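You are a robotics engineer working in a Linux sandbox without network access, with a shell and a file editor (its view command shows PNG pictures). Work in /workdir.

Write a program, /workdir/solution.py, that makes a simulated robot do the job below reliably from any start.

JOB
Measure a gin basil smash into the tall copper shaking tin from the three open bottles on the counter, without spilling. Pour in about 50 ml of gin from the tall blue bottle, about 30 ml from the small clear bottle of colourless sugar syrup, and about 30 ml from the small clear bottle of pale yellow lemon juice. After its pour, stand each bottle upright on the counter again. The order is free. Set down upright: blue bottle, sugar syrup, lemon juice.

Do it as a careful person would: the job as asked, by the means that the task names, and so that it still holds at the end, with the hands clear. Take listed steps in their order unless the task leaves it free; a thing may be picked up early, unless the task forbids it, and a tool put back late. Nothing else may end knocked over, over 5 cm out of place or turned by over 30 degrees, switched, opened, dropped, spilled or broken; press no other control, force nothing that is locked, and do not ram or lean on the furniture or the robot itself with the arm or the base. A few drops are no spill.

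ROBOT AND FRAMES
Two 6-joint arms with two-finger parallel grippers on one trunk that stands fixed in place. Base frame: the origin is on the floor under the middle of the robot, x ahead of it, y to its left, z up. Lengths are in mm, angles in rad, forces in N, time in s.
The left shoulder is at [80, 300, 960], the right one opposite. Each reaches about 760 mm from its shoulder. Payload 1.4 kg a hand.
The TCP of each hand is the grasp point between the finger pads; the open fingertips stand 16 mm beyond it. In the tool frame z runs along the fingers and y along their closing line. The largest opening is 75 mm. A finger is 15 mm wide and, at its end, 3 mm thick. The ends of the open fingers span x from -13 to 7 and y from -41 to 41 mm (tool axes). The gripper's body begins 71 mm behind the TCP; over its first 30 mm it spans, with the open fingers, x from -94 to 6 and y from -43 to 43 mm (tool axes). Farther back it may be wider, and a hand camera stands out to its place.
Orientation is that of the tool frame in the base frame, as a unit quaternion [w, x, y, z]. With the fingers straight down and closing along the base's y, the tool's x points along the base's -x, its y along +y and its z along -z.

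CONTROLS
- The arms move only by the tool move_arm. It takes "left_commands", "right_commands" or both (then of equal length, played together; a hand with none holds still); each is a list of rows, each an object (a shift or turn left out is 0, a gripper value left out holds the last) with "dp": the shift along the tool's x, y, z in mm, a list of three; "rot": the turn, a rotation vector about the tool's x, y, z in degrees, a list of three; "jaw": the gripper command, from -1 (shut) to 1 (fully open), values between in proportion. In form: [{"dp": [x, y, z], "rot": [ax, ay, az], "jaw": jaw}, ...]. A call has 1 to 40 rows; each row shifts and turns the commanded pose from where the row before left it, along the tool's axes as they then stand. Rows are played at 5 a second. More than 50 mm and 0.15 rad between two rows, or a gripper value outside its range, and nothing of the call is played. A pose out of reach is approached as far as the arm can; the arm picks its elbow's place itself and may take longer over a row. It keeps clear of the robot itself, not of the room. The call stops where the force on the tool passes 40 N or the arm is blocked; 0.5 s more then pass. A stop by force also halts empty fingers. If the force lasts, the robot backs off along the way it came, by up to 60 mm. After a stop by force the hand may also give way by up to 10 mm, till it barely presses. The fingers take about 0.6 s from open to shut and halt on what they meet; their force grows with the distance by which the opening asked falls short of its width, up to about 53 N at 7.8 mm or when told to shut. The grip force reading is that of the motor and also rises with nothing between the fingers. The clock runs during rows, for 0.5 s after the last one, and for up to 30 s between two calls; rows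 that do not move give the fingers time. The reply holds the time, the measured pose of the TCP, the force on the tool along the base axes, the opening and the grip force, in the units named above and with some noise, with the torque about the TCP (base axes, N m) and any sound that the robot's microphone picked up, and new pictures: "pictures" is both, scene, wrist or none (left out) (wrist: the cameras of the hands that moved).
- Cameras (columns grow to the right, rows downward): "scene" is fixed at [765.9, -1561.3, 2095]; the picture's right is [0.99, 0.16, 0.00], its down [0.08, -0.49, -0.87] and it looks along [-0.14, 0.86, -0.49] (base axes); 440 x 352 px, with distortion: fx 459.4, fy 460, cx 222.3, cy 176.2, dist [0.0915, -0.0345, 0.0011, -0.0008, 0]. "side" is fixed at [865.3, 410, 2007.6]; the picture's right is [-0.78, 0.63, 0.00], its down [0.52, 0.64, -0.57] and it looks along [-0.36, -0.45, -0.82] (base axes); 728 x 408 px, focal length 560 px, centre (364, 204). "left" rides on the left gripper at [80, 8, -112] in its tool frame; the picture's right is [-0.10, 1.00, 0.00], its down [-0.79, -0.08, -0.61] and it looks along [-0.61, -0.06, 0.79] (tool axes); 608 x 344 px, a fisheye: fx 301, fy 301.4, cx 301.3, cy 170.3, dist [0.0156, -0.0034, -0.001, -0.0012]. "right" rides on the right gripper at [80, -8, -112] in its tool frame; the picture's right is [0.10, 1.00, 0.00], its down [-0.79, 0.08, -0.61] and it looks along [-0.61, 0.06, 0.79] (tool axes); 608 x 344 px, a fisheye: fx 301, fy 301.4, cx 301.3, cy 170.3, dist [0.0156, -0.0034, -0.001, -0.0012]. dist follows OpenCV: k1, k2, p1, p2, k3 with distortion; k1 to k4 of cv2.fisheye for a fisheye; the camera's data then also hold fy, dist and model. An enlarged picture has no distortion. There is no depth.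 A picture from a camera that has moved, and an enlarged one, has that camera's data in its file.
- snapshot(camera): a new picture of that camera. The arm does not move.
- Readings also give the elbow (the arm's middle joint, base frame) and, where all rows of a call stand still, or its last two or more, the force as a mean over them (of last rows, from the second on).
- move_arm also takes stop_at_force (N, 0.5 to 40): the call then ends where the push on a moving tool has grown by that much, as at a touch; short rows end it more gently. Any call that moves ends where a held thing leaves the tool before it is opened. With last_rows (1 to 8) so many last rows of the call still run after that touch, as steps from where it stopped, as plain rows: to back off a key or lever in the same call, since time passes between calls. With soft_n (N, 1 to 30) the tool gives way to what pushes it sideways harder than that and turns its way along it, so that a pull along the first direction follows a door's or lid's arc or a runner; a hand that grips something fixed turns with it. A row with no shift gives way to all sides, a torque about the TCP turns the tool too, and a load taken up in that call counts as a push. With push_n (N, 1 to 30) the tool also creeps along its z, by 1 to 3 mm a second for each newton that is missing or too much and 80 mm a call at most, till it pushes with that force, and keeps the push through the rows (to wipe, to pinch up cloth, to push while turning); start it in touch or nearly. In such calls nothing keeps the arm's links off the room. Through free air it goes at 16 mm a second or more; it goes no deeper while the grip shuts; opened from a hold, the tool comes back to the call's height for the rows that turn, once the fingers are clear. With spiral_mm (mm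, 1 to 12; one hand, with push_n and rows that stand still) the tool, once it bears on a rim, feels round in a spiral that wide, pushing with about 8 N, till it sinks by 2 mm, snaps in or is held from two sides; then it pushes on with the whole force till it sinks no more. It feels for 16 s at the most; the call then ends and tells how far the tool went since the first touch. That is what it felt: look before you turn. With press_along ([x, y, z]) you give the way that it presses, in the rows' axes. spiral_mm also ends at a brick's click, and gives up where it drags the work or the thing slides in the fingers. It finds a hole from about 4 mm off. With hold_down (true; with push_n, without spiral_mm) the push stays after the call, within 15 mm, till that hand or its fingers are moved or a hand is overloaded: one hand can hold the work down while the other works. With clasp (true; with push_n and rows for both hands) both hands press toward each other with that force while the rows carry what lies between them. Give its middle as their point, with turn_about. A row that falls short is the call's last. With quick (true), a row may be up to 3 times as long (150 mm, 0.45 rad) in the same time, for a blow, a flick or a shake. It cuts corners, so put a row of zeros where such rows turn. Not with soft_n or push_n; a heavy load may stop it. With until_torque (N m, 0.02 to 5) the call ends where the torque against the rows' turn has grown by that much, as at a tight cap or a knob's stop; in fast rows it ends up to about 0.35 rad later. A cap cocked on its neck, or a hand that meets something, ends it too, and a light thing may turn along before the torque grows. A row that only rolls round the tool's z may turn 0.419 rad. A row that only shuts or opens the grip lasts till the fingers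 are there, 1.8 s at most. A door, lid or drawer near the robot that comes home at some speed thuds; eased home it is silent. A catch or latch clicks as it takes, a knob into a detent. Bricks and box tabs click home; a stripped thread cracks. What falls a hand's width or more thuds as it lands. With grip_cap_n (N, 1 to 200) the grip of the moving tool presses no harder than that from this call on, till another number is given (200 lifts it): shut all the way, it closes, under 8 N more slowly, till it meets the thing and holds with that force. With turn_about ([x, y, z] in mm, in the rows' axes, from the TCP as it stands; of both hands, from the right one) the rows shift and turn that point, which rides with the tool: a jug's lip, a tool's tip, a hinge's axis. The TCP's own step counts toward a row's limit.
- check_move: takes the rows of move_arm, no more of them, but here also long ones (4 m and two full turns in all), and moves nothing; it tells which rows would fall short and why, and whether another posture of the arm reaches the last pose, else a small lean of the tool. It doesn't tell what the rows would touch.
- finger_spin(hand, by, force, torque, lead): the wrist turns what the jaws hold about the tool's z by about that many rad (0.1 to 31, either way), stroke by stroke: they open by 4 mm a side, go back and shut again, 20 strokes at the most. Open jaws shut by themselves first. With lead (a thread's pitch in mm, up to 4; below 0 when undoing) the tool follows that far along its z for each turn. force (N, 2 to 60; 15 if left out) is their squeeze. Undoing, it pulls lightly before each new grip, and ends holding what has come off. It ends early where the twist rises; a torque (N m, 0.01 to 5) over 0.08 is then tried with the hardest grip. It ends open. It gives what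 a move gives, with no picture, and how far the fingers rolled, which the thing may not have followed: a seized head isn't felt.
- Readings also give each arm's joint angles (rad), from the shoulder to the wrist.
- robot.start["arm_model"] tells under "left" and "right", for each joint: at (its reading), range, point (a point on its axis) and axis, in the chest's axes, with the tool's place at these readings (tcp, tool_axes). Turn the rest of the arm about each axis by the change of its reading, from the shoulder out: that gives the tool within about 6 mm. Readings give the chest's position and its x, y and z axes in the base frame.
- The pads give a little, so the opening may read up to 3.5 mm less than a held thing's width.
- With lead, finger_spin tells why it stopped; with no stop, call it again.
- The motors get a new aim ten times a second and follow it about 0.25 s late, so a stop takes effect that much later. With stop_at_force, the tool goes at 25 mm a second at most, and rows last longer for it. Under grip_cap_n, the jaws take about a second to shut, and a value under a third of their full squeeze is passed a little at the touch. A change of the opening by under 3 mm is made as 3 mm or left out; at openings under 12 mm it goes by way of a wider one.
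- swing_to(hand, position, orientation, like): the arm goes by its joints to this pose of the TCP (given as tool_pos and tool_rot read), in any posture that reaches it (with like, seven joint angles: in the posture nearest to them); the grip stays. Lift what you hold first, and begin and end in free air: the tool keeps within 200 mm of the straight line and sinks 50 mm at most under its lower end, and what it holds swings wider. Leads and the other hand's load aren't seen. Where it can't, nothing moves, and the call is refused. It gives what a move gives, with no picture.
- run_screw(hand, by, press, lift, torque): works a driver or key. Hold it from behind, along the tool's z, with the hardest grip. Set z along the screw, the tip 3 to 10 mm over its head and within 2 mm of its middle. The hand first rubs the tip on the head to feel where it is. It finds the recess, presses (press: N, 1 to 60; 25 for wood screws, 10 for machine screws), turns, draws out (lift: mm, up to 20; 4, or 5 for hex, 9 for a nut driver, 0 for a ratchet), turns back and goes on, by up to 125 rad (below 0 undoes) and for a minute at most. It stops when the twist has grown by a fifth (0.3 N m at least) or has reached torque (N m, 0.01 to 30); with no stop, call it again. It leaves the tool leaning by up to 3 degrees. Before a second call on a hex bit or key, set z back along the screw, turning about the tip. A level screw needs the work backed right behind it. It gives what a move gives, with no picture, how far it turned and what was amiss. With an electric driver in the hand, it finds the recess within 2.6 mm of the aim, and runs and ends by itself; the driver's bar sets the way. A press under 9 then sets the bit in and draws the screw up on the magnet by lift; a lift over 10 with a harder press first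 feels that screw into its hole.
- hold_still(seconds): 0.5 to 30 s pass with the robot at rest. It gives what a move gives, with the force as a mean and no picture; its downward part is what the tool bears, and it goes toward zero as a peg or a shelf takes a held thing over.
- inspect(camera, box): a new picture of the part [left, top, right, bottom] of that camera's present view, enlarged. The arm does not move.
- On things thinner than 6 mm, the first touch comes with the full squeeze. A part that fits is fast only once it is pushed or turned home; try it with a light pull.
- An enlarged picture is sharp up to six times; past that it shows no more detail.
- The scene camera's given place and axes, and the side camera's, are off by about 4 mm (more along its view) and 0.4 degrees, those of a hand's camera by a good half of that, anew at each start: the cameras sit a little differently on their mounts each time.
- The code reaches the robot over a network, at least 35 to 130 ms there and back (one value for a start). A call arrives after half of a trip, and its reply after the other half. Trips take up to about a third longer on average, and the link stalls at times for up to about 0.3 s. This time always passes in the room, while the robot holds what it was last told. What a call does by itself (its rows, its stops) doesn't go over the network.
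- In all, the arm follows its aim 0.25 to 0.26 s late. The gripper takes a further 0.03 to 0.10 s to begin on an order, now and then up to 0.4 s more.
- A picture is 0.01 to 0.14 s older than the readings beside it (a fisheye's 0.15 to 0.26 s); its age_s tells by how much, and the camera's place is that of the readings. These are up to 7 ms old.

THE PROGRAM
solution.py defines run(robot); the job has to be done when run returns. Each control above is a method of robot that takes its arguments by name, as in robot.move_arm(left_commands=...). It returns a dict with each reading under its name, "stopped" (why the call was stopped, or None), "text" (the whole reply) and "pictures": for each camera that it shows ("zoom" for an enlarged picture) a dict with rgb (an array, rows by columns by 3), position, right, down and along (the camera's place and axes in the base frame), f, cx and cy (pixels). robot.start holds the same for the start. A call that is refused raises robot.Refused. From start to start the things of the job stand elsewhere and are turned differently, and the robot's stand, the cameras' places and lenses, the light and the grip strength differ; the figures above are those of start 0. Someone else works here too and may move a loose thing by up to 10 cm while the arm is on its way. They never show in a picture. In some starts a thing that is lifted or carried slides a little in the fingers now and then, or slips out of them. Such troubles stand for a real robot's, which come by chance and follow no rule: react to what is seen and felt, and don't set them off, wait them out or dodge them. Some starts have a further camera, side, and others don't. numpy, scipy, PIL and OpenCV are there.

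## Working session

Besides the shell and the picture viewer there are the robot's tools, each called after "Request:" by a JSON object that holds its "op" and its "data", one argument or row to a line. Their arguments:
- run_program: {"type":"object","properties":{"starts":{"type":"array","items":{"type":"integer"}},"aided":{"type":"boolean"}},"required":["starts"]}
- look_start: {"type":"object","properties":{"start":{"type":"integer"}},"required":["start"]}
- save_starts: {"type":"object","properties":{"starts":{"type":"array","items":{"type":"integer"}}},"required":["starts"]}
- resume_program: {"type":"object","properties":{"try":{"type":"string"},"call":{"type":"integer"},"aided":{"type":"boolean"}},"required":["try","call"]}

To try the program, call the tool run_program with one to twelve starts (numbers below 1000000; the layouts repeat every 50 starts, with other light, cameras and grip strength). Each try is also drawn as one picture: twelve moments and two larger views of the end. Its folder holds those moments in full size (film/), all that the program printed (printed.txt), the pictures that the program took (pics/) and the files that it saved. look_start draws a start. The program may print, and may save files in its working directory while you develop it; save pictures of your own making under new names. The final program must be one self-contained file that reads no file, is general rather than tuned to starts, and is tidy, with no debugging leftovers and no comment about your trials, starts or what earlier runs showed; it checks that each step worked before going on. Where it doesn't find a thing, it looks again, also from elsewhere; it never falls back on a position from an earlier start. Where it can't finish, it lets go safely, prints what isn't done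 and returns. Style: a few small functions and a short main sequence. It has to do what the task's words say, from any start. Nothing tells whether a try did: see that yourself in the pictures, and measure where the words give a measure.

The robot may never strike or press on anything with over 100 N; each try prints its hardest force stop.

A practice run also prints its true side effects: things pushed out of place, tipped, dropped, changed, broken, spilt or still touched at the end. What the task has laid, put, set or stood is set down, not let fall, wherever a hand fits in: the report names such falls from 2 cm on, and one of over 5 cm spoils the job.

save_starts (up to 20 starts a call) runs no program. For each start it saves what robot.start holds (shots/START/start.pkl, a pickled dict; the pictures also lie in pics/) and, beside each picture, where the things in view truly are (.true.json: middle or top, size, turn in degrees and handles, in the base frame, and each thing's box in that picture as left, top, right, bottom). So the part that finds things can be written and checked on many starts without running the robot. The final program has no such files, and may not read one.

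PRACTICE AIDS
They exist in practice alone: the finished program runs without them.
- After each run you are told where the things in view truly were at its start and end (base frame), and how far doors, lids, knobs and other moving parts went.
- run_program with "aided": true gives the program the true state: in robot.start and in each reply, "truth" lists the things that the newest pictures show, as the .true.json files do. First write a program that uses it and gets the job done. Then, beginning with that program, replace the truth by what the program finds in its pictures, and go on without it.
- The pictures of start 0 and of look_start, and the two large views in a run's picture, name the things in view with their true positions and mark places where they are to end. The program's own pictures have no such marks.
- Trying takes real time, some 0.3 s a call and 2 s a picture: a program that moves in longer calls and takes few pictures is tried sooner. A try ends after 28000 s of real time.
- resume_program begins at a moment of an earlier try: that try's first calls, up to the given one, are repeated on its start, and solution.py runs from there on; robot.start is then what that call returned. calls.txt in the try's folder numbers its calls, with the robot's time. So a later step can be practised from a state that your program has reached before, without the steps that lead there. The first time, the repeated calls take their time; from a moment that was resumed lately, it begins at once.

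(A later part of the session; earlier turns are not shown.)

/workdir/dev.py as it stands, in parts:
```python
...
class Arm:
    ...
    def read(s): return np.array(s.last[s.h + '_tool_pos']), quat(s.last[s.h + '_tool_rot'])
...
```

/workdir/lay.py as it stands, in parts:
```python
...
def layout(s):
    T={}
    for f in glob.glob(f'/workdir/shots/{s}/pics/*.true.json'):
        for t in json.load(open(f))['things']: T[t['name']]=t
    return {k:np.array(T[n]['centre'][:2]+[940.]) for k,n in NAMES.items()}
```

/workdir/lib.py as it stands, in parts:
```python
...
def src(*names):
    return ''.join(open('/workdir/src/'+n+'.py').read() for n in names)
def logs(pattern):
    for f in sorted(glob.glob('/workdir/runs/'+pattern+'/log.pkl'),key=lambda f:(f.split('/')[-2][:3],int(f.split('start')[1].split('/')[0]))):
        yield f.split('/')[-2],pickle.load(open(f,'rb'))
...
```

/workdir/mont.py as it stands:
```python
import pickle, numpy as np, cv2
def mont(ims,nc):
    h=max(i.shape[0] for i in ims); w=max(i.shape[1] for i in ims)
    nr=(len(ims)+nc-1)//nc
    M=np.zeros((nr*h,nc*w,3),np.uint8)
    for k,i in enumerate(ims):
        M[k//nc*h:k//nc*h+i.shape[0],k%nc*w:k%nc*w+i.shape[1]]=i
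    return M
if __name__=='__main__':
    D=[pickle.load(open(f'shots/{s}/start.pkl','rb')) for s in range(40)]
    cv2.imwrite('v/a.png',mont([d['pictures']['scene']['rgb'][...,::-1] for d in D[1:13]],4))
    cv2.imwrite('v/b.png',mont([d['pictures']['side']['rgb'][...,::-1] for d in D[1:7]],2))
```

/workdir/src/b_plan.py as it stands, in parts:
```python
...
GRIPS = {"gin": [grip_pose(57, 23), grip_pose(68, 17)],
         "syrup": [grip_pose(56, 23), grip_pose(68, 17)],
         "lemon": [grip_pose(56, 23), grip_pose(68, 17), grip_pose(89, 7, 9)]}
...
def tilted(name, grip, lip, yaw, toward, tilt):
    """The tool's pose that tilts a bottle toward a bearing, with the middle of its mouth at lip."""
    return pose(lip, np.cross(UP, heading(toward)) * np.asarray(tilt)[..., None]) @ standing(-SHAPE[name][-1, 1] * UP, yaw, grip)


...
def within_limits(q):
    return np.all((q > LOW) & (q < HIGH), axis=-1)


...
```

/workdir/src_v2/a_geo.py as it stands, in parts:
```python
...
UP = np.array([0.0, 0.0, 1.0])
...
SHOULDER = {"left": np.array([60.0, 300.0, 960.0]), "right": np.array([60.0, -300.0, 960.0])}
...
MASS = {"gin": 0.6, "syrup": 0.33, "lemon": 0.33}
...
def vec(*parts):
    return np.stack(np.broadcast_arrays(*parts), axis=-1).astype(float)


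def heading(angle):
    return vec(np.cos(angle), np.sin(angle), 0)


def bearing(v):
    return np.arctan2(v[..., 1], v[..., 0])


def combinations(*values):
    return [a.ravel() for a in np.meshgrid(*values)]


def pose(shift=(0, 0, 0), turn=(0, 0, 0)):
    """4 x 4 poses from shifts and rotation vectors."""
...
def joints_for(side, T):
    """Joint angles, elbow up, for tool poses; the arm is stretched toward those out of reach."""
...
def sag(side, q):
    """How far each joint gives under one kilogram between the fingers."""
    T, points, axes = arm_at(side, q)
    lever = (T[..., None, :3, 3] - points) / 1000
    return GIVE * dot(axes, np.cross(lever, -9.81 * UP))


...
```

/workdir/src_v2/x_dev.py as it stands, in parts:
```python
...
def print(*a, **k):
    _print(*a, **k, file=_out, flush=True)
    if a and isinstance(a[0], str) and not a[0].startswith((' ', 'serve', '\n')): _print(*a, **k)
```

```bash
cd /workdir; cat src/f_find.py src/g_level.py src/x_dev.py mk.sh lib.py lay.py t_plan.py
```

```text
# ---------------------------------------------------------------- finding the things

GRID = vec(*combinations(np.arange(330, 860, 4), np.arange(-420, 420, 4)), COUNTER)       # where the things may stand
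ZONE = vec(*combinations([360, 830], [-400, 400], [COUNTER, COUNTER + 240]))
TINTED = {"gin": (0, 281), "tin": (30, 175), "lemon": (0, 55)}      # the heights between which a thing has its colour


def tints(picture):
    """How much each pixel has the colour of the gin bottle, of copper and of lemon juice."""
    colour = cv2.GaussianBlur(np.log(picture["rgb"].astype(np.float32) + 10), (0, 0), 1)
    red, yellow = [c - np.median(c) for c in np.moveaxis(-np.diff(colour, axis=2), 2, 0)]
    tint = {"gin": -red, "tin": red - np.abs(yellow - 0.6 * red) / 2, "lemon": np.minimum(yellow - 1.5 * np.abs(red), 1.2 - yellow)}
    return {name: np.clip(t / 0.3 - 0.2, 0, 1) for name, t in tint.items()}


def tint_score(picture, name, pixels):
    """How well the thing's colour fills these outlines, and no more; where gin or tin hide it, half counts."""
    tint, heights = tints(picture), outline(name, np.array([[1000, 0, 1000]]))[0, 0, :, 2]
    pixels = pixels[:, (heights >= TINTED[name][0]) & (heights <= TINTED[name][1])].astype(np.float32)
    centre = pixels.mean(axis=1, keepdims=True)
    def mean(image, scale):
        return cv2.remap(image, centre + scale * (pixels - centre), None, cv2.INTER_NEAREST).mean(axis=1)
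    filled = np.maximum(tint[name], np.maximum(tint["gin"], tint["tin"]) / 2)
    return (mean(filled, 0.45) + mean(filled, 0.85)) / 2 - mean(tint[name], 1.3)


def covered(picture, places):
    """The pixels that the things at places fill."""
    mask = np.zeros(picture["rgb"].shape[:2], np.uint8)
    for name, place in places.items():
        rings = [circle(r + 5, h, np.linspace(0, 6, 22)) + place for r, h in SHAPE[name]]
        for pair in zip(rings, rings[1:]):
            cv2.fillConvexPoly(mask, cv2.convexHull(project(picture, np.concatenate(pair)).astype(np.int32)), 1)
    return mask > 0


def evidence(picture, name, known, grid=GRID):
    """For each place of the grid, how well a picture shows the thing there, apart from the known things."""
    marks = trace(picture, name, pose(grid))
    score = edge_values(np.where(covered(picture, known), 0.15, widen(edge_maps(picture, 3), 1)), marks).mean(axis=1)
    return score + (tint_score(picture, name, marks[..., :2]) * (0.5 if name == "lemon" else 0.8) if name in TINTED else 0)


def overview(robot, camera):
    return robot.inspect(camera=camera, box=box_in(robot.start["pictures"][camera], ZONE))["pictures"]["zoom"]


def best_place(name, scores, least):
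    """The place of the grid that scores highest, if it stands out."""
    best = scores.argmax()
    print('  find', name, round(float(scores[best]), 2), round(float(scores[norm(GRID - GRID[best], axis=1) > 40].max()), 2))  # dev
    if scores[best] < least or scores[norm(GRID - GRID[best], axis=1) > 40].max() > 0.96 * scores[best]:
        raise Trouble(f"the {name} was not found")
    return GRID[best]


def aligned(picture, known, shift, turn):
    """The picture with its camera moved so that it shows the known things at their places."""
    def motion(x):
        return nudge(view_of(picture), x, shift, turn)
    def draw(x):
        return np.hstack([trace(picture, name, inv(motion(x)) @ pose(place)) for name, place in known.items()])
    x, score, _ = fit(edge_maps(picture, 3), zoom_at(picture, known["tin"]), draw, 6)
    print('   aligned %.2f' % score, x)  # dev
    return dict(carried(picture, motion(x)), score=score)


def locate(fixed, carried_views):
    """Find gin and tin by their colour in the scene camera, align the other views by them, and find the clear bottles in all."""
    known = {name: best_place(name, evidence(fixed[0], name, {}), 0.7) for name in ("gin", "tin")}
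    views = [aligned(view, known, 7, 0.6) for view in fixed] + [aligned(view, known, 12, 2.5) for view in carried_views]
    for name in ("lemon", "syrup"):
        scores = [np.float32(evidence(view, name, known)).reshape(len(set(GRID[:, 1])), -1) for view in views if view["score"] > 0.2]
        total = np.mean([cv2.dilate(s, cv2.getStructuringElement(cv2.MORPH_ELLIPSE, (5, 5))) + 0.1 * s for s in scores], axis=0).ravel()
        known[name] = best_place(name, total * np.all([norm(GRID - place, axis=1) > 60 for place in known.values()], axis=0), 0.2)
    return known


def survey(robot, hands, belief, shift):
    """Look at the counter with all cameras, to learn the things' places and the arms' errors; gives the tin's place in the scene camera."""
    pictures = []
    for hand in hands.values():
        hand.set_jaw(-1)
        for T in lookouts(hand.side, shift):
            hand.follow(paced(hand.side, [hand.aim + belief[hand.side], joints_for(hand.side, T)]))
            pictures.append(hand.look())
        hand.set_jaw(1)
    fixed = [overview(robot, camera) for camera in ("scene", "side") if camera in robot.start["pictures"]]
    keep('survey', fixed, pictures=pictures)  # dev
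    places = locate(fixed, map(belief.placed, pictures))
    belief.set_places(places, 4, 12)
    if {picture["side"] for picture in pictures if belief.sight(picture, list(places), 0.18)} != set(hands):
        raise Trouble("a hand's camera did not see the things")
    print('  errors', {k: (v - true_places().get(k, v))[:2] for k, v in belief.places().items()}, np.degrees(belief.mean[:12]))  # dev
    return places["tin"]


def watch_tin(robot, place):
    """Make sure that the tin is still where the scene camera saw it."""
    grid = GRID[norm(GRID - place, axis=1) < 125]
    scores = evidence(overview(robot, "scene"), "tin", {}, grid)
    print('   tin %.2f %.2f' % (scores.max(), scores[norm(grid - place, axis=1) < 7].max()))  # dev
    if scores.max() > max(scores[norm(grid - place, axis=1) < 7].max() + 0.2, 0.85):
        raise Trouble("the tin has been moved")


# ---------------------------------------------------------------- reading a held bottle

LEVELS = np.arange(6, 115, 0.2)


def wall(picture, radius, heights, up=UP):
    """The log colours on rings round a bottle's near side, square to up; the picture is given in the bottle's frame."""
    ring = circle(radius, 0, bearing(picture["position"]) + np.linspace(-1.2, 1.2, 72))
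    points = ring + (heights[:, None, None] - (ring @ up / up[2])[:, None]) * UP
    return cv2.remap(np.log(picture["rgb"].astype(np.float32) + 25), project(picture, points).astype(np.float32), None, cv2.INTER_LINEAR)


def level_scores(picture, name, up=UP):
    """How clearly a picture shows an edge of the liquid at each level."""
    step = np.gradient(cv2.GaussianBlur(wall(picture, BORE[name][0], LEVELS, up), (0, 0), 0.7, sigmaY=2), axis=0)
    if name == "lemon":
        step = step @ np.float32([[0.2, 1.5], [0.2, 1.5], [0.2, -3]])
    along = norm(cv2.blur(step, (15, 1)), axis=2)
    return ((along / np.sqrt(cv2.blur((step ** 2).sum(axis=2), (15, 21)) + 2e-5)) ** 3).mean(axis=1)


def slid(grip):
    """The height on a bottle at which the fingers hold it."""
    return inv(grip)[2, 3]


def foot_shows(picture, name):
    """Whether the floor of the liquid is where it should be; the gin's may be faint if the blue begins at the foot."""
    blue = wall(picture, SHAPE[name][0, 0], np.array([-2, -1.2, 1.2, 2])) @ [-1, 0, 1]
    floor = level_scores(picture, name)[np.abs(LEVELS - BORE[name][1]) < 1.3].max()
    print('    foot %.2f %.1f' % (np.median(blue[2:] - blue[:2]), floor), end='')  # dev
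    return floor > (1.5 if name == "gin" and np.median(blue[2:] - blue[:2]) < 0.12 else 0.55)


def fit_held(pictures, name, grip, fresh):
    """The held bottle's frame in the tool frame, and whether its foot shows; if that has slid out of view, its sides tell how far."""
    def posed(x):
        return nudge(grip @ pose(slid(grip) * UP), x, [3, 2.5, 4] if fresh else [0.8, 0.5, 4], [1 if fresh else 0.3, 2.5, 0]) @ grip @ pose(-2 * UP)
    def sides(name, eye):
        return flanks(SHAPE[name], eye, np.arange(1, SHAPE[name][-1, 1], 2))
    maps, slides = np.mean([edge_maps(picture, 8) for picture in pictures], axis=0), np.arange(0, 90, 2)
    x, _, weight = fit(maps, pictures[0]["f"] / 125, lambda x: trace(pictures[0], name, posed(x), close_outline), 6)
    lower = posed(inv(np.eye(6) + weight) @ weight @ x) @ pose(vec(0, 0, -slides))
    scores = edge_values(widen(maps, 2), trace(pictures[0], name, lower, sides)).sum(axis=1) - 0.05 * slides
    print('    gain %.1f at %d' % (scores.max() - scores[0], slides[scores.argmax()]), end='')  # dev
    if scores.max() > scores[0] + 7:
        return lower[scores.argmax()], False
    seen = any([foot_shows(carried(picture, inv(lower[0])), name) for picture in pictures])
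    return lower[0 if seen else 5], seen


def look_at_held(hand, wait):
    return hand.look(box_round(GRIPS[hand.held][0], 34, -20, 130), wait)


def gauge(hand, upright, fresh=False):
    """The ml in the held bottle; 0 if its level is hidden, and None if it has slid too far to tell."""
    name, pictures, ups = hand.held, [], []
    truths = []  # dev
    for T in gauging(upright):
        hand.swing(T)
        pictures.append(look_at_held(hand, 2))
        ups.append(hand.measured()[2, :3])
        truths.append(dict(TRUE.get(name, {}), tool=hand.measured()))  # dev
    before = hand.grip  # dev
    hand.grip, seen = fit_held(pictures, name, hand.grip, fresh)
    scores = np.array([sum(level_scores(carried(picture, inv(hand.grip)), name, up @ hand.grip[:3, :3] + [0, lean, 0]) for picture, up in zip(pictures, ups))
                       for lean in np.linspace(-0.06, 0.06, 7)]).max(axis=0) * (LEVELS > 16)
    level = LEVELS[scores.argmax()]
    LOG.append(dict(tag='level', name=name, side=hand.side, pictures=pictures, ups=ups, grip=hand.grip, before=before, fresh=fresh, level=level, t=hand.reply['t'], truths=truths))  # dev
    print('\n  level %.1f score %.2f/%.2f seen %d' % (level, scores.max() / 2, scores[np.abs(LEVELS - level) > 3].max() / 2, seen), inv(hand.grip)[:3, 3], np.degrees(turn_of(inv(GRIPS[name][0]) @ hand.grip)), [round(float(SHAPE[name][-1, 1] / 2 - (inv(t['tool'] @ hand.grip) @ (t['centre'] + [1]))[2]), 1) for t in truths if 'centre' in t])  # dev
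    plain = scores.max() > 1.7 * scores[np.abs(LEVELS - level) > 3].max()
    return plain * np.pi * BORE[name][0] ** 2 * (level - BORE[name][1]) / 1000 if seen else None


import pickle, time
np.set_printoptions(precision=1, suppress=True, linewidth=200)
NAMES={'gin':'gin bottle','syrup':'sugar syrup bottle','lemon':'lemon juice bottle','tin':'copper tin'}
TRUE = {}
LOG = []
def note(r):
    if r.get('t', 0) > 1300: raise SystemError('dev time cap')
    if r.get('stopped'): print('   note', r.get('t'), r['stopped'])
    extra = [l for l in r['text'].split('\n') if any(w in l for w in ('sound', 'thud', 'heard', 'short'))]
    if extra: print('   note', r.get('t'), extra)
    for t in r.get('truth', []):
        for k, n in NAMES.items():
            if t['name'] == n:
                TRUE[k] = t
def true_places():
    return {k: np.array(t['centre'][:2] + [940.0]) for k, t in TRUE.items()}
def keep(tag, picture, **more):
    if picture is not None:
        LOG.append(dict(tag=tag, pic=picture, true=dict(TRUE), **more))
def dump():
    pickle.dump(LOG, open('log.pkl', 'wb'))
_out = open('dev.txt', 'w')
_print = print
def print(*a, **k):
    _print(*a, **k, file=_out, flush=True)
    if a and isinstance(a[0], str) and not a[0].startswith((' ', 'serve', '\n')): _print(*a, **k)
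cd /workdir/src; cat $(for n in "$@"; do echo $n.py; done) > ../solution.py
import pickle,glob,sys,cv2,numpy as np
from mont import mont
def src(*names):
    return ''.join(open('/workdir/src/'+n+'.py').read() for n in names)
def logs(pattern):
    for f in sorted(glob.glob('/workdir/runs/'+pattern+'/log.pkl'),key=lambda f:(f.split('/')[-2][:3],int(f.split('start')[1].split('/')[0]))):
        yield f.split('/')[-2],pickle.load(open(f,'rb'))
def save(ims,nc,name='a',scale=1):
    M=mont(ims,nc)
    if scale!=1: M=cv2.resize(M,None,fx=scale,fy=scale,interpolation=cv2.INTER_AREA)
    cv2.imwrite(f'/workdir/v/{name}.png',M[...,::-1])
def draw(G,pic,name,T,col=(255,0,0),im=None,gamma=.6,edges='outline'):
    if im is None: im=(255*(pic['rgb']/255.)**gamma).astype(np.uint8).copy()
    eye=G['carry'](np.linalg.inv(T),np.array([pic['position']]))
    p,d=G[edges](name,eye)
    for u,v in G['project'](pic,G['carry'](T,p[0])):
        if abs(u)<5000 and abs(v)<5000: cv2.circle(im,(int(round(u)),int(round(v))),1,col,-1)
    return im
def truepose(G,e,name):
    c=np.array(e['true'][name]['centre'][:2]+[940.])
    return G['pose'](c,[0,0,G['bearing'](c-e['pic']['position'])])
np.set_printoptions(precision=1,suppress=True,linewidth=200)
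def rectify(G,pic,T,top,k=4,w=45,gamma=.5,grid=True):
    """view on the silhouette surface: column = radius (signed) of the cylinder whose tangent this is"""
    eye=G['carry'](np.linalg.inv(T),np.array([pic['position']]))[0]
    r,h=np.meshgrid(np.arange(-w,w,1/k),np.arange(top+10,-15,-1/k))
    a=G['bearing'](eye)+np.arccos(r/np.hypot(*eye[:2]))*-1
    P=G['carry'](T,G['circle'](r,h,a).reshape(-1,3)); px=G['project'](pic,P).reshape(r.shape+(2,)).astype(np.float32)
    im=cv2.remap(pic['rgb'],px[...,0],px[...,1],cv2.INTER_CUBIC); im=(255*(im/255.)**gamma).astype(np.uint8)
    if grid:
        for y in range(0,int(top)+10,10):
            v=int((top+10-y)*k); im[v,::6]=(255,255,0); cv2.putText(im,str(y),(0,v),0,.35,(255,255,0))
        for x in range(-40,41,10): im[::6,int((x+w)*k)]=(255,255,0)
    return im
import json, glob, numpy as np
NAMES={'gin':'gin bottle','syrup':'sugar syrup bottle','lemon':'lemon juice bottle','tin':'copper tin'}
def layout(s):
    T={}
    for f in glob.glob(f'/workdir/shots/{s}/pics/*.true.json'):
        for t in json.load(open(f))['things']: T[t['name']]=t
    return {k:np.array(T[n]['centre'][:2]+[940.]) for k,n in NAMES.items()}
from lib import *
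exec(src('a_geo','b_plan'))
from lay import *
import time
from multiprocessing import Pool
def one(s):
    P=layout(s); o=f'{s:2d} '; waiting=list(DOSE); t=time.time()
    for step in range(6):
        if not waiting: break
        c={n:prospect(n,P) for n in waiting}; n=max(c,key=lambda n:c[n][0]+5*(n=='gin')); m,side,grip=c[n]
        k=[i for i,g in enumerate(GRIPS[n]) if g is grip][0]
        r,yaw=plan_reach(side,n,P,grip); rp,(lip,y,tw),rd=plan_pour(side,n,P,grip)
        o+=f'| {n[0].upper()}{side[0]}{k} r{r:.0f} '
        if m>-25 and rp>MARGIN:
            waiting.remove(n); o+=f'p{rp:.0f} h{lip[2]-1115:.0f} w{np.degrees(tw-y):.0f} a{-(lip-P["tin"])@heading(y):.0f} '
        else: o+='RELAY '
        spot,yaw=choose_spot(side,n,P,grip,waiting,0)
        if norm(spot-P[n])>1: o+=f'>{spot[0]:.0f},{spot[1]:.0f} '
        P[n]=spot
    return o+(' FAIL' if waiting else '')+f' {time.time()-t:.0f}s'
with Pool(2) as p: print('\n'.join(p.map(one,range(40))))
```

```bash
cd /workdir; ls runs/047_start24; grep -v "^   sight\|^    foot\|^   tin\|^$\|^    gain" runs/047_start24/dev.txt | cut -c1-220 | head -120
```

```text
calls.txt
dev.txt
film
film.png
log.pkl
pics
printed.txt
solution.py
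  find gin 1.15 0.77
  find tin 1.3 0.74
   aligned 0.61 [-0.9  0.2 -0.1  0.2  0.9  0.7]
   aligned 0.59 [-0.1  2.  -0.9  0.6  0.3  0.1]
   aligned 0.28 [ 0.4  1.  -0.8  1.  -0.9  1.5]
   aligned 0.26 [ 0.6  0.7 -0.5  0.3 -1.   0.6]
   aligned 0.30 [-0.6 -1.6 -0.8  3.   0.8  0.9]
   aligned 0.28 [0.7 0.7 0.4 0.7 0.3 3.1]
  find lemon 0.65 0.36
  find syrup 0.38 0.15
  errors {'gin': array([ 3.1, -4.1]), 'syrup': array([ 1.2, -6.2]), 'lemon': array([ 2.2, -2. ]), 'tin': array([ 4., -6.])} [-0.2  1.4 -1.4  1.7 -0.1  3.   0.2  5.1 -4.2  7.1 -0.3  0.3]
serve gin right 18 57 t 26.3 yaw 0.78
  look gin right [ 1.3 31. ] err [ 4.4 26.9] [-0.6  5.3 -3.1  6.7 -0.9 -0.5]
  look gin right [-7.6 -1.9] err [-8.3 21. ] [-0.9  5.3 -3.5  7.  -0.8 -0.6]
  gap 63.6
  lifted gin True [-6.1  1.4 59.1] 63.6 [  2.5   1.5 -14. ] [979.0, 1262.0]
  lip [-12.7   9.7 220. ] -90.0 tin err [ 5. -9.]
   note 84.9 stopped in row 11 (right hand): the arm was blocked; the commanded pose is now the measured one
Trouble: stopped in row 11 (right hand): the arm was blocked; the commanded pose is now the measured one
 cpu 40.919131663
 put gin [-29.7  -5. ] yaw 0.85
  look gin right [11.4  5.6] err [-11.6  16.6] [-0.9  4.8 -2.3  6.4 -1.1 -0.5]
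  find gin 1.14 0.79
  find tin 1.3 0.75
   aligned 0.60 [-0.7 -0.2 -0.1  0.   0.5  0.2]
   aligned 0.58 [ 0.3  2.1 -1.7  0.6 -0.1 -0.5]
   aligned 0.37 [0.3 0.4 0.7 0.4 0.1 0.1]
   aligned 0.23 [-1.2 -0.7 -0.  -0.3  0.8 -0.3]
   aligned 0.35 [-1.7 -0.  -0.5  0.6  1.2  0.1]
   aligned 0.28 [ 1.  -0.6  0.1  0.2 -0.3  0.5]
  find lemon 0.65 0.39
  find syrup 0.4 0.15
  errors {'gin': array([-1.2, -0.9]), 'syrup': array([-2.3, -2. ]), 'lemon': array([-0. , -1.4]), 'tin': array([ 1.6, -5.2])} [ 0.1  1.5 -1.5  2.1 -0.2  3.  -0.9  4.4 -1.9  6.6 -1.4 -0.7]
serve gin left 18 57 t 115.0 yaw -0.39
  look gin left [ 0.8 -0.4] err [-0.5 -1.3] [ 0.3  1.3 -1.1  1.8  0.   3.3]
  look gin left [0.4 0.2] err [-0.1 -1.1] [ 0.3  1.3 -1.1  1.8  0.   3.3]
  gap 60.0
  lifted gin True [-0.2  1.7 58.8] 60.0 [ 2.1 -0.2 -3.6] [991.0, 1274.0]
  lip [-15.1  -5.2 220. ] 90.0 tin err [ 1.2 -5.2]
  level 84.6 score 3.75/0.86 seen 1 [ 0.7  1.1 58.7] [-0.3  1.1  0. ] [4.6, 2.7]
  level 75.8 score 2.79/0.82 seen 1 [ 0.5  1.3 58.6] [-0.4  1.5 -0. ] [4.8, 3.1]
  TIP gin vol 210.1 over -0.57 offset -1.60 got 24.4
  level 72.4 score 2.70/0.87 seen 1 [ 0.3  1.4 58.6] [-0.4  1.8 -0. ] [4.7, 3.5]
  TIP gin vol 185.7 over -1.02 offset -2.11 got 9.4
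  level 69.4 score 2.68/0.93 seen 1 [ 0.   1.3 58.5] [-0.3  1.7 -0. ] [4.8, 2.7]
  TIP gin vol 176.2 over -1.10 offset -1.95 got 8.3
  level 66.0 score 1.92/0.76 seen 1 [-0.2  1.3 58.5] [-0.4  1.5 -0. ] [4.7, 2.7]
  TIP gin vol 167.9 over -1.32 offset -1.91 got 9.4
 put gin [ 57.1 -64.9] yaw -0.46
  look gin left [ 1.9 -4.8] err [ 4.9 -1.8] [ 0.4  1.2 -0.9  1.8  0.1  3.4]
serve syrup right 19 56 t 126.3 yaw 0.34
  look syrup right [-18.7   3.5] err [-21.1   1.8] [-1.1  3.7 -0.5  5.9 -1.7 -0.7]
  look syrup right [-1.7  0.9] err [-22.8   2.7] [-1.2  3.6 -0.3  5.8 -1.8 -0.8]
  gap 53.7
  lifted syrup True [ 3.1  0.7 56.6] 53.7 [ 0.7 -0.2 -6.4] [990.0, 1188.0]
  lip [  4.7 -15.3 257. ] 90.0 tin err [ 0.1 -5.3]
  level 49.8 score 4.07/1.48 seen 1 [ 3.6  1.  57. ] [-0.2 -0.4 -0. ] [7.6, 4.4]
   note 336.0 stopped in row 27 (right hand): the force on the tool passed its limit at 40 N (the readings are from after the stop); the commanded pose is now the measured one
   note 337.6 stopped (right hand): the force on the tool passed its limit at 40 N (the readings are from after the stop); the commanded pose is now the measured one
Trouble: stopped (right hand): the force on the tool passed its limit at 40 N (the readings are from after the stop); the commanded pose is now the measured one
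 cpu 118.968103737
 put syrup [0. 0.] yaw 0.37
  look syrup right [-3.7 -2.7] err [-23.6  -0. ] [-1.2  3.3  0.4  5.4 -1.9 -0.8]
  find gin 1.2 0.77
  find tin 1.3 0.76
   aligned 0.58 [-1.2 -0.2  0.2 -0.2  1.1  0.7]
   aligned 0.59 [-0.6  1.4 -1.2  0.3  0.5 -0.3]
   aligned 0.27 [-0.3 -0.4  0.5 -0.1  0.1  0.7]
   aligned 0.27 [ 0.1  0.8 -1.5  0.2 -0.  -0.4]
   aligned 0.31 [-0.8 -0.3 -0.3  0.   0.8  0.2]
   aligned 0.27 [ 0.4  0.1  1.   0.2 -0.1 -0. ]
  find lemon 0.72 0.36
  find syrup 0.38 0.16
  errors {'gin': array([-0.1, -2.4]), 'syrup': array([-3.4, -3.5]), 'lemon': array([ 2. , -2.4]), 'tin': array([ 2.5, -5.6])} [ 0.4  1.2 -1.   1.9  0.1  3.5 -1.2  3.2  0.4  5.5 -2.1 -0.9]
serve syrup right 19 56 t 379.4 yaw 0.34
  look syrup right [-21.   4.] err [-24.4   0.5] [-1.3  3.1  0.6  5.4 -2.2 -0.9]
  look syrup right [-1.5  0.5] err [-25.9   1. ] [-1.3  3.1  0.6  5.4 -2.2 -0.9]
  gap 53.6
  lifted syrup True [ 0.2  0.4 58. ] 53.6 [ 0.8 -0.5 -6.1] [991.0, 1189.0]
  lip [  4.6 -15.3 257. ] 90.0 tin err [ 2.4 -5.8]
  level 44.2 score 6.49/1.47 seen 1 [ 3.4  1.1 57.3] [-0.1 -0.5 -0. ] [6.5, 2.7]
  TIP syrup vol 90.5 over 4.72 offset 2.30 got 12.4
   note 447.7 stopped in row 26 (right hand): the force on the tool passed its limit at 40 N (the readings are from after the stop); the commanded pose is now the measured one
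   note 449.3 stopped (right hand): the force on the tool passed its limit at 40 N (the readings are from after the stop); the commanded pose is now the measured one
Trouble: stopped (right hand): the force on the tool passed its limit at 40 N (the readings are from after the stop); the commanded pose is now the measured one
 cpu 158.488618598
 put syrup [0. 0.] yaw 0.37
  look syrup right [-3.2 -3.3] err [-26.1  -0.4] [-1.3  3.   0.9  5.2 -2.2 -0.9]
  find gin 1.21 0.7
  find tin 1.31 0.75
   aligned 0.58 [-1.4 -0.1  1.5 -0.4  1.1  1.1]
   aligned 0.60 [-0.9  0.6  1.3 -0.1  1.2  1.6]
   aligned 0.26 [-0.7  0.8 -1.3  0.   0.9 -0.4]
   aligned 0.29 [ 1.1 -0.5 -1.4 -0.3 -0.2 -1.3]
   aligned 0.28 [-1.3  0.4  0.2  0.2  0.6  1.1]
   aligned 0.27 [-0.2 -0.   1.8  0.1  0.3  0.3]
  find lemon 0.64 0.32
  find syrup 0.34 0.16
  errors {'gin': array([ 0.6, -3.8]), 'syrup': array([-3. , -2.9]), 'lemon': array([ 2.5, -1. ]), 'tin': array([-0.5, -5.6])} [ 0.3  1.2 -1.1  2.   0.   3.4 -1.3  2.9  0.9  5.4 -2.3 -1. ]
serve syrup right 19 56 t 490.6 yaw 0.34
  look syrup right [-22.1   4.1] err [-25.1   1.2] [-1.4  2.9  1.   5.3 -2.3 -1. ]
  look syrup right [-1.9 -0.1] err [-27.    1.1] [-1.4  2.9  0.9  5.4 -2.3 -1. ]
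  gap 53.6
  lifted syrup True [ 1.4  0.4 60.2] 53.6 [ 1.3  0.7 -3.9] [992.0, 1190.0]
  lip [  4.7 -15.3 257. ] 90.0 tin err [-0.5 -5.8]
  level 42.6 score 5.74/1.73 seen 1 [ 4.6  1.5 59.7] [-0.2  0.1 -0. ] [5.7, 2.5]
  TIP syrup vol 78.1 over 3.89 offset 2.19 got 3.5
   note 561.3 stopped in row 27 (right hand): the force on the tool passed its limit at 40 N (the readings are from after the stop); the commanded pose is now the measured one
   note 563.1 stopped (right hand): the force on the tool passed its limit at 40 N (the readings are from after the stop); the commanded pose is now the measured one
Trouble: stopped (right hand): the force on the tool passed its limit at 40 N (the readings are from after the stop); the commanded pose is now the measured one
 cpu 202.266638584
 put syrup [0. 0.] yaw 0.37
  look syrup right [-3.8  1.6] err [-25.8  -0.3] [-1.4  2.9  1.1  5.3 -2.4 -1. ]
  find gin 1.19 0.68
  find tin 1.29 0.74
   aligned 0.56 [-1.1 -0.3  1.2 -0.5  0.9  1.2]
   aligned 0.59 [-1.1  0.1  1.3 -0.4  1.3  1.9]
   aligned 0.30 [ 0.  -0.5 -1.1 -0.6  0.1  0.1]
   aligned 0.23 [ 1.3  0.7 -0.3  0.2 -0.7  0.1]
   aligned 0.29 [-0.6 -0.5 -0.  -0.  -0.   0.1]
```

```bash
cd /workdir; cat t20.py; cat t21.py; cat tips.py; head -c 1500 runs/047_start24/calls.txt
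```

```text
from lib import *
exec(src('a_geo','b_plan'))
from lay import *
for n,L in logs(sys.argv[1]):
    lv=None; seen=set()
    for e in L:
        if e['tag']=='level': lv=e
        if e['tag']=='tip' and e['name'] not in seen:
            seen.add(e['name'])
            name,side,grip,way,tilt=e['name'],e['side'],lv['grip'],e['way'],e['tilt']
            tin=np.r_[e['tin'],940]
            lip,yaw,toward=way
            out=bearing(tilted(name,GRIPS[name][0],*way,np.radians(84))[:3,3]-SHOULDER[side]); rise=lip[2]-1115
            ready=standing(SHOULDER[side]+420*heading(out)+(110+rise)*UP,out+.35*np.sign(yaw-out),GRIPS[name][0])
            back=np.array([1, 0.75, 0.54, 0.36, 0.22, 0.11, 0.04, 0, 0, 0, 0, 0, 0, 0.15, 0.45, 0.8])
            arc = pose(vec(0, 0, 8 * back)) @ tilted(name, grip, *way, tilt - 0.35 * back)
            q, start, below = (joints_for(side, T) for T in (arc, ready, pose(-30 * UP) @ ready))
            q=np.concatenate([np.linspace(start, q[0], 12)[1:-1], q, np.linspace(q[-1], below, 13)[1:], [(below + start) / 2, start]])
            P=tool_at(side,q)
            balls=balls_round(name,grip)
            X=carry(P,balls[:,:3])-tin
            d=np.hypot(np.maximum(np.hypot(X[...,0],X[...,1])-43.2,0),np.maximum(X[...,2]-175,0))-balls[:,3]
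            k,b=np.unravel_index(d.argmin(),d.shape)
            tl=np.degrees(np.arccos((P@grip)[:,2,2]))
            print(n[4:],name,side,len(q),'rise',rise,'tilt %.0f'%np.degrees(tilt),'min %.0f row %d ball %d'%(d.min(),k,b),'dq',np.degrees(np.abs(np.diff(q,axis=0)).max(0)).round(),'stride %.2f'%strides(P).max(),tl[[0,3,6,8,9,10,11,25,26,28,31]].round())
            if len(sys.argv)>2 and name==sys.argv[2]: print(np.c_[np.degrees(q),d.min(1),d.argmin(1),tl])
from lib import *
exec(src('a_geo','b_plan'))
for n,L in logs(sys.argv[1]):
    o={}
    for e in L:
        if e['tag']=='level':
            d=[np.array(t['centre'])-(t['tool']@e['grip']@[0,0,SHAPE[e['name']][-1,1]/2,1])[:3] for t in e['truths'] if 'centre' in t]
            if d: o.setdefault((e['side'],e['name']),[]).append(np.mean(d,axis=0))
        if e['tag']=='near':
            o.setdefault((e['pic']['side'],'pick'),[]).append(np.array(e['true'][e['name']]['centre'][:2]+[940])-e['found']); o[(e['pic']['side'],'dq')]=[np.degrees(e['dq'])]
        if e['tag']=='tip': o.setdefault(('','tin'),[]).append(np.array(e['true']['tin']['centre'][:2])-e['tin'])
    print(n[9:],' '.join('%s%s %s'%(k[0][:1].upper(),k[1][:3],np.median(v,axis=0).round(1 if k[1]=='dq' else 0).astype(float if k[1]=='dq' else int)) for k,v in sorted(o.items())).replace('  ',' ').replace('  ',' ').replace('[ ','['))
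import re,sys,glob
for name in ('gin','syrup','lemon'):
  print(name)
  for f in sorted(glob.glob('/workdir/runs/'+sys.argv[1]+'/dev.txt'),key=lambda f:(f.split('/')[-2][:3],int(f.split('start')[1].split('/')[0]))):
    o='';cur=None
    for l in open(f).readlines()[:400]:
        w=l.split()
        if l.startswith('serve'):
            cur=w[1]
            if cur==name: o+=' |'+w[2][0]+w[4]
        if cur!=name: continue
        if l.startswith('  level'):
            g=re.findall(r'\[(.*?)\]',l); a,b=map(float,w[3].split('/'))
            o+=' %s@%.0f'%(w[1],float(g[0].split()[2]))+('?' if a<1.7*b else '')
        if l.startswith('  TIP'): o+='(%.1f>%.0f)'%(float(w[5]),float(w[9]))
    print(' ',f.split('/')[-2][9:],o[:230])
1 0.8 s swing_to
2 1.6 s swing_to
3 3.4 s move_arm
4 7.0 s move_arm
5 8.1 s hold_still
6 8.1 s snapshot
7 10.7 s move_arm
8 11.7 s hold_still
9 11.8 s snapshot
10 13.6 s move_arm
11 15.5 s move_arm
12 19.5 s move_arm
13 20.5 s hold_still
14 20.6 s snapshot
15 23.3 s move_arm
16 24.3 s hold_still
17 24.4 s snapshot
18 26.3 s move_arm
19 26.4 s inspect
20 26.4 s inspect
21 62.0 s move_arm
22 63.0 s hold_still
23 63.1 s inspect
24 66.4 s move_arm
25 67.4 s move_arm
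26 68.3 s move_arm
27 69.3 s move_arm
28 70.3 s hold_still
29 70.4 s inspect
30 73.9 s move_arm
31 74.8 s move_arm
32 75.8 s move_arm
33 77.4 s move_arm
34 78.2 s swing_to
35 79.3 s hold_still
36 79.3 s inspect
37 84.9 s move_arm
38 85.7 s swing_to
39 90.8 s move_arm
40 92.3 s move_arm
41 93.9 s move_arm
42 95.3 s move_arm
43 96.3 s hold_still
44 96.3 s inspect
45 103.7 s move_arm
46 105.5 s move_arm
47 108.5 s move_arm
48 109.5 s hold_still
49 109.6 s snapshot
50 112.1 s move_arm
51 113.2 s hold_still
52 113.2 s snapshot
53 115.0 s move_arm
54 116.8 s move_arm
55 119.7 s move_arm
56 120.8 s hold_still
57 120.8 s snapshot
58 123.4 s move_arm
59 124.5 s hold_still
60 124.5 s snapshot
61 126.3 s move_arm
62 126.3 s inspect
63 126.4 s inspect
64 159.1 s move_arm
65 160.2 s hold_still
66 160.2 s inspect
67 163.5 s move_arm
68 164.5 s move_arm
69 165.5 s hold_still
70 165.6 s inspect
71 169.1 s move_arm
72 170.3 s move_arm
73 171.3 s move_arm
74 172.2 s move_arm
75 173.8 s move_arm
76 174.7 s swing_to
77 175.7 s hold_still
```

```bash
cd /workdir; cat > t30.py <<'EOF'
from lib import *
exec(src('a_geo','b_plan'))
rows=[]
for n,L in logs(sys.argv[1]):
    lv=None; seen={}
    txt=open(f'/workdir/runs/{n}/dev.txt').read()
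    for e in L:
        if e['tag']=='level': lv=e
        if e['tag']=='tip':
            name,side,grip,way,tilt=e['name'],e['side'],lv['grip'],e['way'],e['tilt']
            back=np.array([1, 0.75, 0.54, 0.36, 0.22, 0.11, 0.04, 0])
            arc = pose(vec(0, 0, 8 * back)) @ tilted(name, grip, *way, tilt - 0.35 * back)
            q=joints_for(side,arc); a=q-e['offsets']; c=a-MASS[name]*sag(side,a)
            k=(name,side)
            v=np.degrees([q[:,2].min(),a[:,2].min(),c[:,2].min(),a[-1,2]])
            seen[k]=np.minimum(seen.get(k,v),v)
    for k,v in seen.items(): rows.append((v[1],n,k,v,txt.count('40 N')))
for r in sorted(rows)[:45]: print(*r[1:])
print(len(rows))
EOF
python3 t30.py '04[3-7]*'
```

```text
045_start32 ('syrup', 'right') [25.3 22.3 21.2 29. ] 0
047_start24 ('syrup', 'right') [25.3 23.9 22.9 27.1] 21
045_start27 ('lemon', 'left') [25.3 25.8 24.6 32.1] 0
047_start39 ('syrup', 'right') [25.3 25.8 24.6 27.3] 0
043_start25 ('syrup', 'right') [25.3 25.8 24.6 30.2] 0
047_start55 ('lemon', 'left') [25.3 26.2 25.  30. ] 0
047_start52 ('syrup', 'right') [25.3 26.2 25.1 29.6] 0
045_start26 ('syrup', 'right') [25.3 26.2 25.  31.1] 0
045_start29 ('lemon', 'left') [27.6 26.4 25.3 31.9] 0
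043_start23 ('lemon', 'left') [27.  26.8 25.5 30.5] 0
045_start24 ('lemon', 'left') [26.2 27.4 26.3 33.6] 6
045_start36 ('syrup', 'right') [26.9 27.5 26.3 32.5] 0
045_start24 ('syrup', 'right') [25.3 27.5 26.4 31.9] 6
045_start33 ('syrup', 'right') [27.  27.6 26.4 33.6] 0
045_start32 ('lemon', 'left') [26.7 27.6 26.4 32.5] 0
045_start35 ('lemon', 'left') [28.2 28.6 27.4 32.8] 0
047_start56 ('lemon', 'right') [27.3 28.8 27.6 35.1] 0
047_start37 ('lemon', 'left') [28.8 29.1 27.9 33.7] 0
047_start36 ('syrup', 'right') [29.4 29.2 28.  34.1] 0
045_start31 ('lemon', 'left') [27.1 29.4 28.2 35.5] 0
043_start24 ('syrup', 'right') [26.8 29.5 28.4 36.9] 0
047_start56 ('syrup', 'right') [28.3 29.5 28.3 34.2] 0
045_start33 ('lemon', 'right') [31.  31.6 30.4 36.4] 0
047_start37 ('syrup', 'right') [36.4 37.  35.7 40.3] 0
047_start52 ('lemon', 'left') [40.1 39.8 38.6 42.6] 0
045_start29 ('syrup', 'right') [40.4 39.9 38.7 42.2] 0
045_start28 ('syrup', 'right') [41.9 41.  39.8 43.6] 0
047_start39 ('lemon', 'left') [42.6 41.8 40.6 44.1] 0
045_start26 ('lemon', 'left') [42.6 42.4 41.2 45.4] 0
047_start36 ('gin', 'right') [42.7 42.8 40.4 42.8] 0
047_start36 ('lemon', 'left') [43.  42.9 41.7 45.7] 0
047_start54 ('syrup', 'right') [43.2 43.  41.8 45.4] 0
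047_start56 ('gin', 'left') [42.8 43.6 41.8 43.6] 0
045_start36 ('lemon', 'left') [44.4 44.  42.8 46. ] 0
045_start34 ('lemon', 'right') [44.1 44.9 43.7 46.8] 0
045_start34 ('syrup', 'right') [45.1 45.3 44.  47.5] 0
045_start35 ('syrup', 'right') [46.6 46.6 45.3 49. ] 0
047_start38 ('syrup', 'right') [48.4 47.3 46.1 49.4] 0
043_start25 ('gin', 'right') [47.4 47.9 45.6 47.9] 0
045_start31 ('syrup', 'right') [49.  49.4 48.1 51. ] 0
045_start30 ('syrup', 'right') [49.7 50.  48.7 51.8] 0
047_start55 ('syrup', 'right') [51.7 50.3 49.1 52.5] 0
045_start26 ('gin', 'left') [51.1 50.3 48.  50.3] 0
045_start33 ('gin', 'right') [50.1 51.1 48.8 51.1] 0
043_start23 ('gin', 'left') [51.5 51.6 49.3 51.6] 0
84
```

```bash
cd /workdir; cat > t31.py <<'EOF'
from lib import *
exec(src('a_geo','b_plan'))
from lay import *
for s in range(40):
    P=layout(s); tin=P['tin']; o=f'{s:2d} '+' '.join(f'{k[0]}({v[0]:.0f},{v[1]:.0f})' for k,v in P.items())
    for name in ('gin','syrup'):
      for side in SHOULDER:
        grip=GRIPS[name][0]
        swerve, way, rise, aside = combinations(np.radians(np.arange(-45, 46, 9)), np.radians([-105, -90, -78, 78, 90, 105]),[45], [18])
        yaw = bearing(tin - SHOULDER[side]) + swerve
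        lip = tin + (175 + rise[:, None]) * UP - 16 * heading(yaw + way) - aside[:, None] * heading(yaw)
        arc = np.array([tilted(name, grip, lip, yaw, yaw + way, np.radians(tilt)) for tilt in (70, 84, 96)])
        q=joints_for(side,arc); ok=within_limits(q).all(axis=0)
        m=np.degrees(q[...,2].min(axis=0))*ok
        o+=f' | {name[0]}{side[0]} '+' '.join('%d'%m[np.isclose(np.degrees(way),w)].max() for w in (-105,-90,-78,78,90,105))
    print(o)
EOF
python3 t31.py
```

```text
 0 g(490,4) s(526,-210) l(759,20) t(633,29) | gl 97 93 79 79 93 97 | gr 88 85 70 70 85 88 | sl 85 80 69 69 80 85 | sr 75 69 56 56 69 75
 1 g(465,-115) s(526,-280) l(575,296) t(594,-28) | gl 99 95 82 82 95 99 | gr 107 103 90 90 103 107 | sl 88 82 71 71 82 88 | sr 97 91 81 81 91 97
 2 g(478,-34) s(510,-162) l(546,211) t(686,64) | gl 85 82 67 67 82 85 | gr 62 59 34 34 59 62 | sl 72 66 52 52 66 72 | sr 39 0 0 0 0 39
 3 g(416,-59) s(590,-219) l(526,282) t(579,87) | gl 117 112 100 100 112 117 | gr 93 89 75 75 89 93 | sl 108 102 93 93 102 108 | sr 80 75 63 63 75 80
 4 g(447,-38) s(679,-82) l(680,205) t(592,89) | gl 114 110 97 97 110 114 | gr 89 85 71 71 85 89 | sl 105 99 89 89 99 105 | sr 76 70 57 57 70 76
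 5 g(477,47) s(509,-143) l(639,215) t(648,-35) | gl 82 79 63 63 79 82 | gr 93 90 76 76 90 93 | sl 68 62 47 47 62 68 | sr 81 76 64 64 76 81
 6 g(417,98) s(532,-237) l(689,102) t(716,-72) | gl 44 39 0 0 39 44 | gr 76 73 55 55 73 76 | sl 0 0 0 0 0 0 | sr 59 53 32 32 53 59
 7 g(479,122) s(514,-119) l(657,150) t(608,32) | gl 104 100 87 87 100 104 | gr 95 91 77 77 91 95 | sl 93 88 78 78 88 93 | sr 83 77 66 66 77 83
 8 g(481,-104) s(672,-153) l(572,129) t(694,23) | gl 77 74 56 56 74 77 | gr 68 65 45 45 65 68 | sl 61 54 35 35 54 61 | sr 49 41 0 0 41 49
 9 g(455,76) s(529,-129) l(623,249) t(687,64) | gl 85 82 66 66 82 85 | gr 62 59 33 33 59 62 | sl 71 65 51 51 65 71 | sr 38 0 0 0 0 38
10 g(557,-58) s(594,-167) l(627,199) t(568,61) | gl 117 112 99 99 112 117 | gr 100 96 83 83 96 100 | sl 108 102 92 92 102 108 | sr 89 84 73 73 84 89
11 g(436,-9) s(494,-117) l(474,210) t(591,21) | gl 107 103 90 90 103 107 | gr 101 97 84 84 97 101 | sl 97 91 81 81 91 97 | sr 90 84 74 74 84 90
12 g(472,-117) s(620,-103) l(646,199) t(717,38) | gl 70 67 48 48 67 70 | gr 54 50 0 0 50 54 | sl 52 44 0 0 44 52 | sr 0 0 0 0 0 0
13 g(424,-193) s(612,-198) l(539,165) t(453,-8) | gl 131 125 113 113 125 131 | gr 133 127 114 114 127 133 | sl 123 117 108 108 117 123 | sr 126 119 110 110 119 126
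14 g(587,-9) s(579,-196) l(562,227) t(712,-22) | gl 61 57 31 31 57 61 | gr 70 66 47 47 66 70 | sl 36 0 0 0 0 36 | sr 51 43 0 0 43 51
15 g(460,-75) s(459,-287) l(541,88) t(662,-85) | gl 67 64 43 43 64 67 | gr 95 92 78 78 92 95 | sl 47 38 0 0 38 47 | sr 83 78 66 66 78 83
16 g(417,-51) s(428,-186) l(623,169) t(679,-61) | gl 66 63 41 41 63 66 | gr 87 84 69 69 84 87 | sl 46 36 0 0 36 46 | sr 74 68 55 55 68 74
17 g(434,-60) s(732,-194) l(732,109) t(571,-119) | gl 88 85 70 70 85 88 | gr 121 117 104 104 117 121 | sl 75 69 56 56 69 75 | sr 113 107 98 98 107 113
18 g(475,68) s(672,-76) l(563,194) t(632,58) | gl 101 97 83 83 97 101 | gr 83 80 64 64 80 83 | sl 90 84 74 74 84 90 | sr 69 63 48 48 63 69
19 g(463,-119) s(695,-64) l(635,259) t(725,47) | gl 68 65 45 45 65 68 | gr 47 42 0 0 42 47 | sl 49 41 0 0 41 49 | sr 0 0 0 0 0 0
20 g(475,-93) s(547,-259) l(690,173) t(608,-116) | gl 78 75 58 58 75 78 | gr 112 108 95 95 108 112 | sl 63 56 39 39 56 63 | sr 103 97 88 88 97 103
21 g(366,187) s(611,-46) l(471,236) t(672,140) | gl 97 94 80 80 94 97 | gr 44 39 0 0 39 44 | sl 86 80 69 69 80 86 | sr 0 0 0 0 0 0
22 g(476,-60) s(578,-117) l(501,178) t(664,1) | gl 84 80 65 65 80 84 | gr 83 80 64 64 80 83 | sl 69 63 49 49 63 69 | sr 69 63 48 48 63 69
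23 g(487,4) s(641,-173) l(691,198) t(632,-84) | gl 78 75 58 58 75 78 | gr 103 100 86 86 100 103 | sl 62 56 38 38 56 62 | sr 93 87 77 77 87 93
24 g(483,122) s(513,-137) l(553,225) t(672,4) | gl 81 78 62 62 78 81 | gr 80 77 60 60 77 80 | sl 67 61 45 45 61 67 | sr 65 59 42 42 59 65
25 g(458,-24) s(585,-68) l(664,265) t(615,70) | gl 106 102 89 89 102 106 | gr 86 83 67 67 83 86 | sl 96 91 81 81 91 96 | sr 72 67 53 53 67 72
26 g(533,-105) s(662,-153) l(552,26) t(659,32) | gl 90 86 72 72 86 90 | gr 79 76 60 60 76 79 | sl 77 71 59 59 71 77 | sr 64 58 41 41 58 64
27 g(453,78) s(528,-211) l(578,244) t(652,-49) | gl 79 75 59 59 75 79 | gr 94 90 76 76 90 94 | sl 63 57 39 39 57 63 | sr 82 76 65 65 76 82
28 g(460,-48) s(502,-225) l(577,196) t(634,25) | gl 96 92 78 78 92 96 | gr 88 85 70 70 85 88 | sl 84 79 68 68 79 84 | sr 76 70 57 57 70 76
29 g(547,8) s(595,-163) l(574,192) t(674,-48) | gl 71 68 49 49 68 71 | gr 87 84 69 69 84 87 | sl 53 45 0 0 45 53 | sr 74 68 55 55 68 74
30 g(442,-80) s(653,-196) l(552,103) t(663,-51) | gl 74 71 53 53 71 74 | gr 91 87 73 73 87 91 | sl 58 51 27 27 51 58 | sr 78 73 61 61 73 78
31 g(448,-148) s(661,-269) l(603,183) t(640,-75) | gl 77 74 57 57 74 77 | gr 100 97 83 83 97 100 | sl 61 55 36 36 55 61 | sr 89 84 73 73 84 89
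32 g(428,-56) s(530,-202) l(635,130) t(695,14) | gl 75 72 54 54 72 75 | gr 70 67 47 47 67 70 | sl 58 51 29 29 51 58 | sr 51 43 0 0 43 51
33 g(499,34) s(515,-196) l(596,199) t(726,-107) | gl 0 0 0 0 0 0 | gr 76 73 56 56 73 76 | sl 0 0 0 0 0 0 | sr 60 53 33 33 53 60
34 g(391,-90) s(520,-255) l(609,64) t(680,-81) | gl 61 57 30 30 57 61 | gr 89 86 71 71 86 89 | sl 35 0 0 0 0 35 | sr 76 71 58 58 71 76
35 g(487,128) s(453,-86) l(540,237) t(665,-55) | gl 73 70 51 51 70 73 | gr 91 87 73 73 87 91 | sl 56 48 0 0 48 56 | sr 78 73 60 60 73 78
36 g(416,80) s(625,-129) l(715,162) t(655,18) | gl 89 86 71 71 86 89 | gr 83 80 64 64 80 83 | sl 76 70 58 58 70 76 | sr 69 63 48 48 63 69
37 g(487,46) s(577,-230) l(499,145) t(663,-20) | gl 80 77 61 61 77 80 | gr 87 83 68 68 83 87 | sl 65 59 43 43 59 65 | sr 73 68 54 54 68 73
38 g(409,-74) s(502,-306) l(554,130) t(655,-52) | gl 77 74 57 57 74 77 | gr 93 90 76 76 90 93 | sl 61 54 35 35 54 61 | sr 81 76 64 64 76 81
39 g(432,64) s(529,-253) l(609,317) t(677,65) | gl 88 85 70 70 85 88 | gr 66 63 41 41 63 66 | sl 75 70 57 57 70 75 | sr 45 35 0 0 35 45
```

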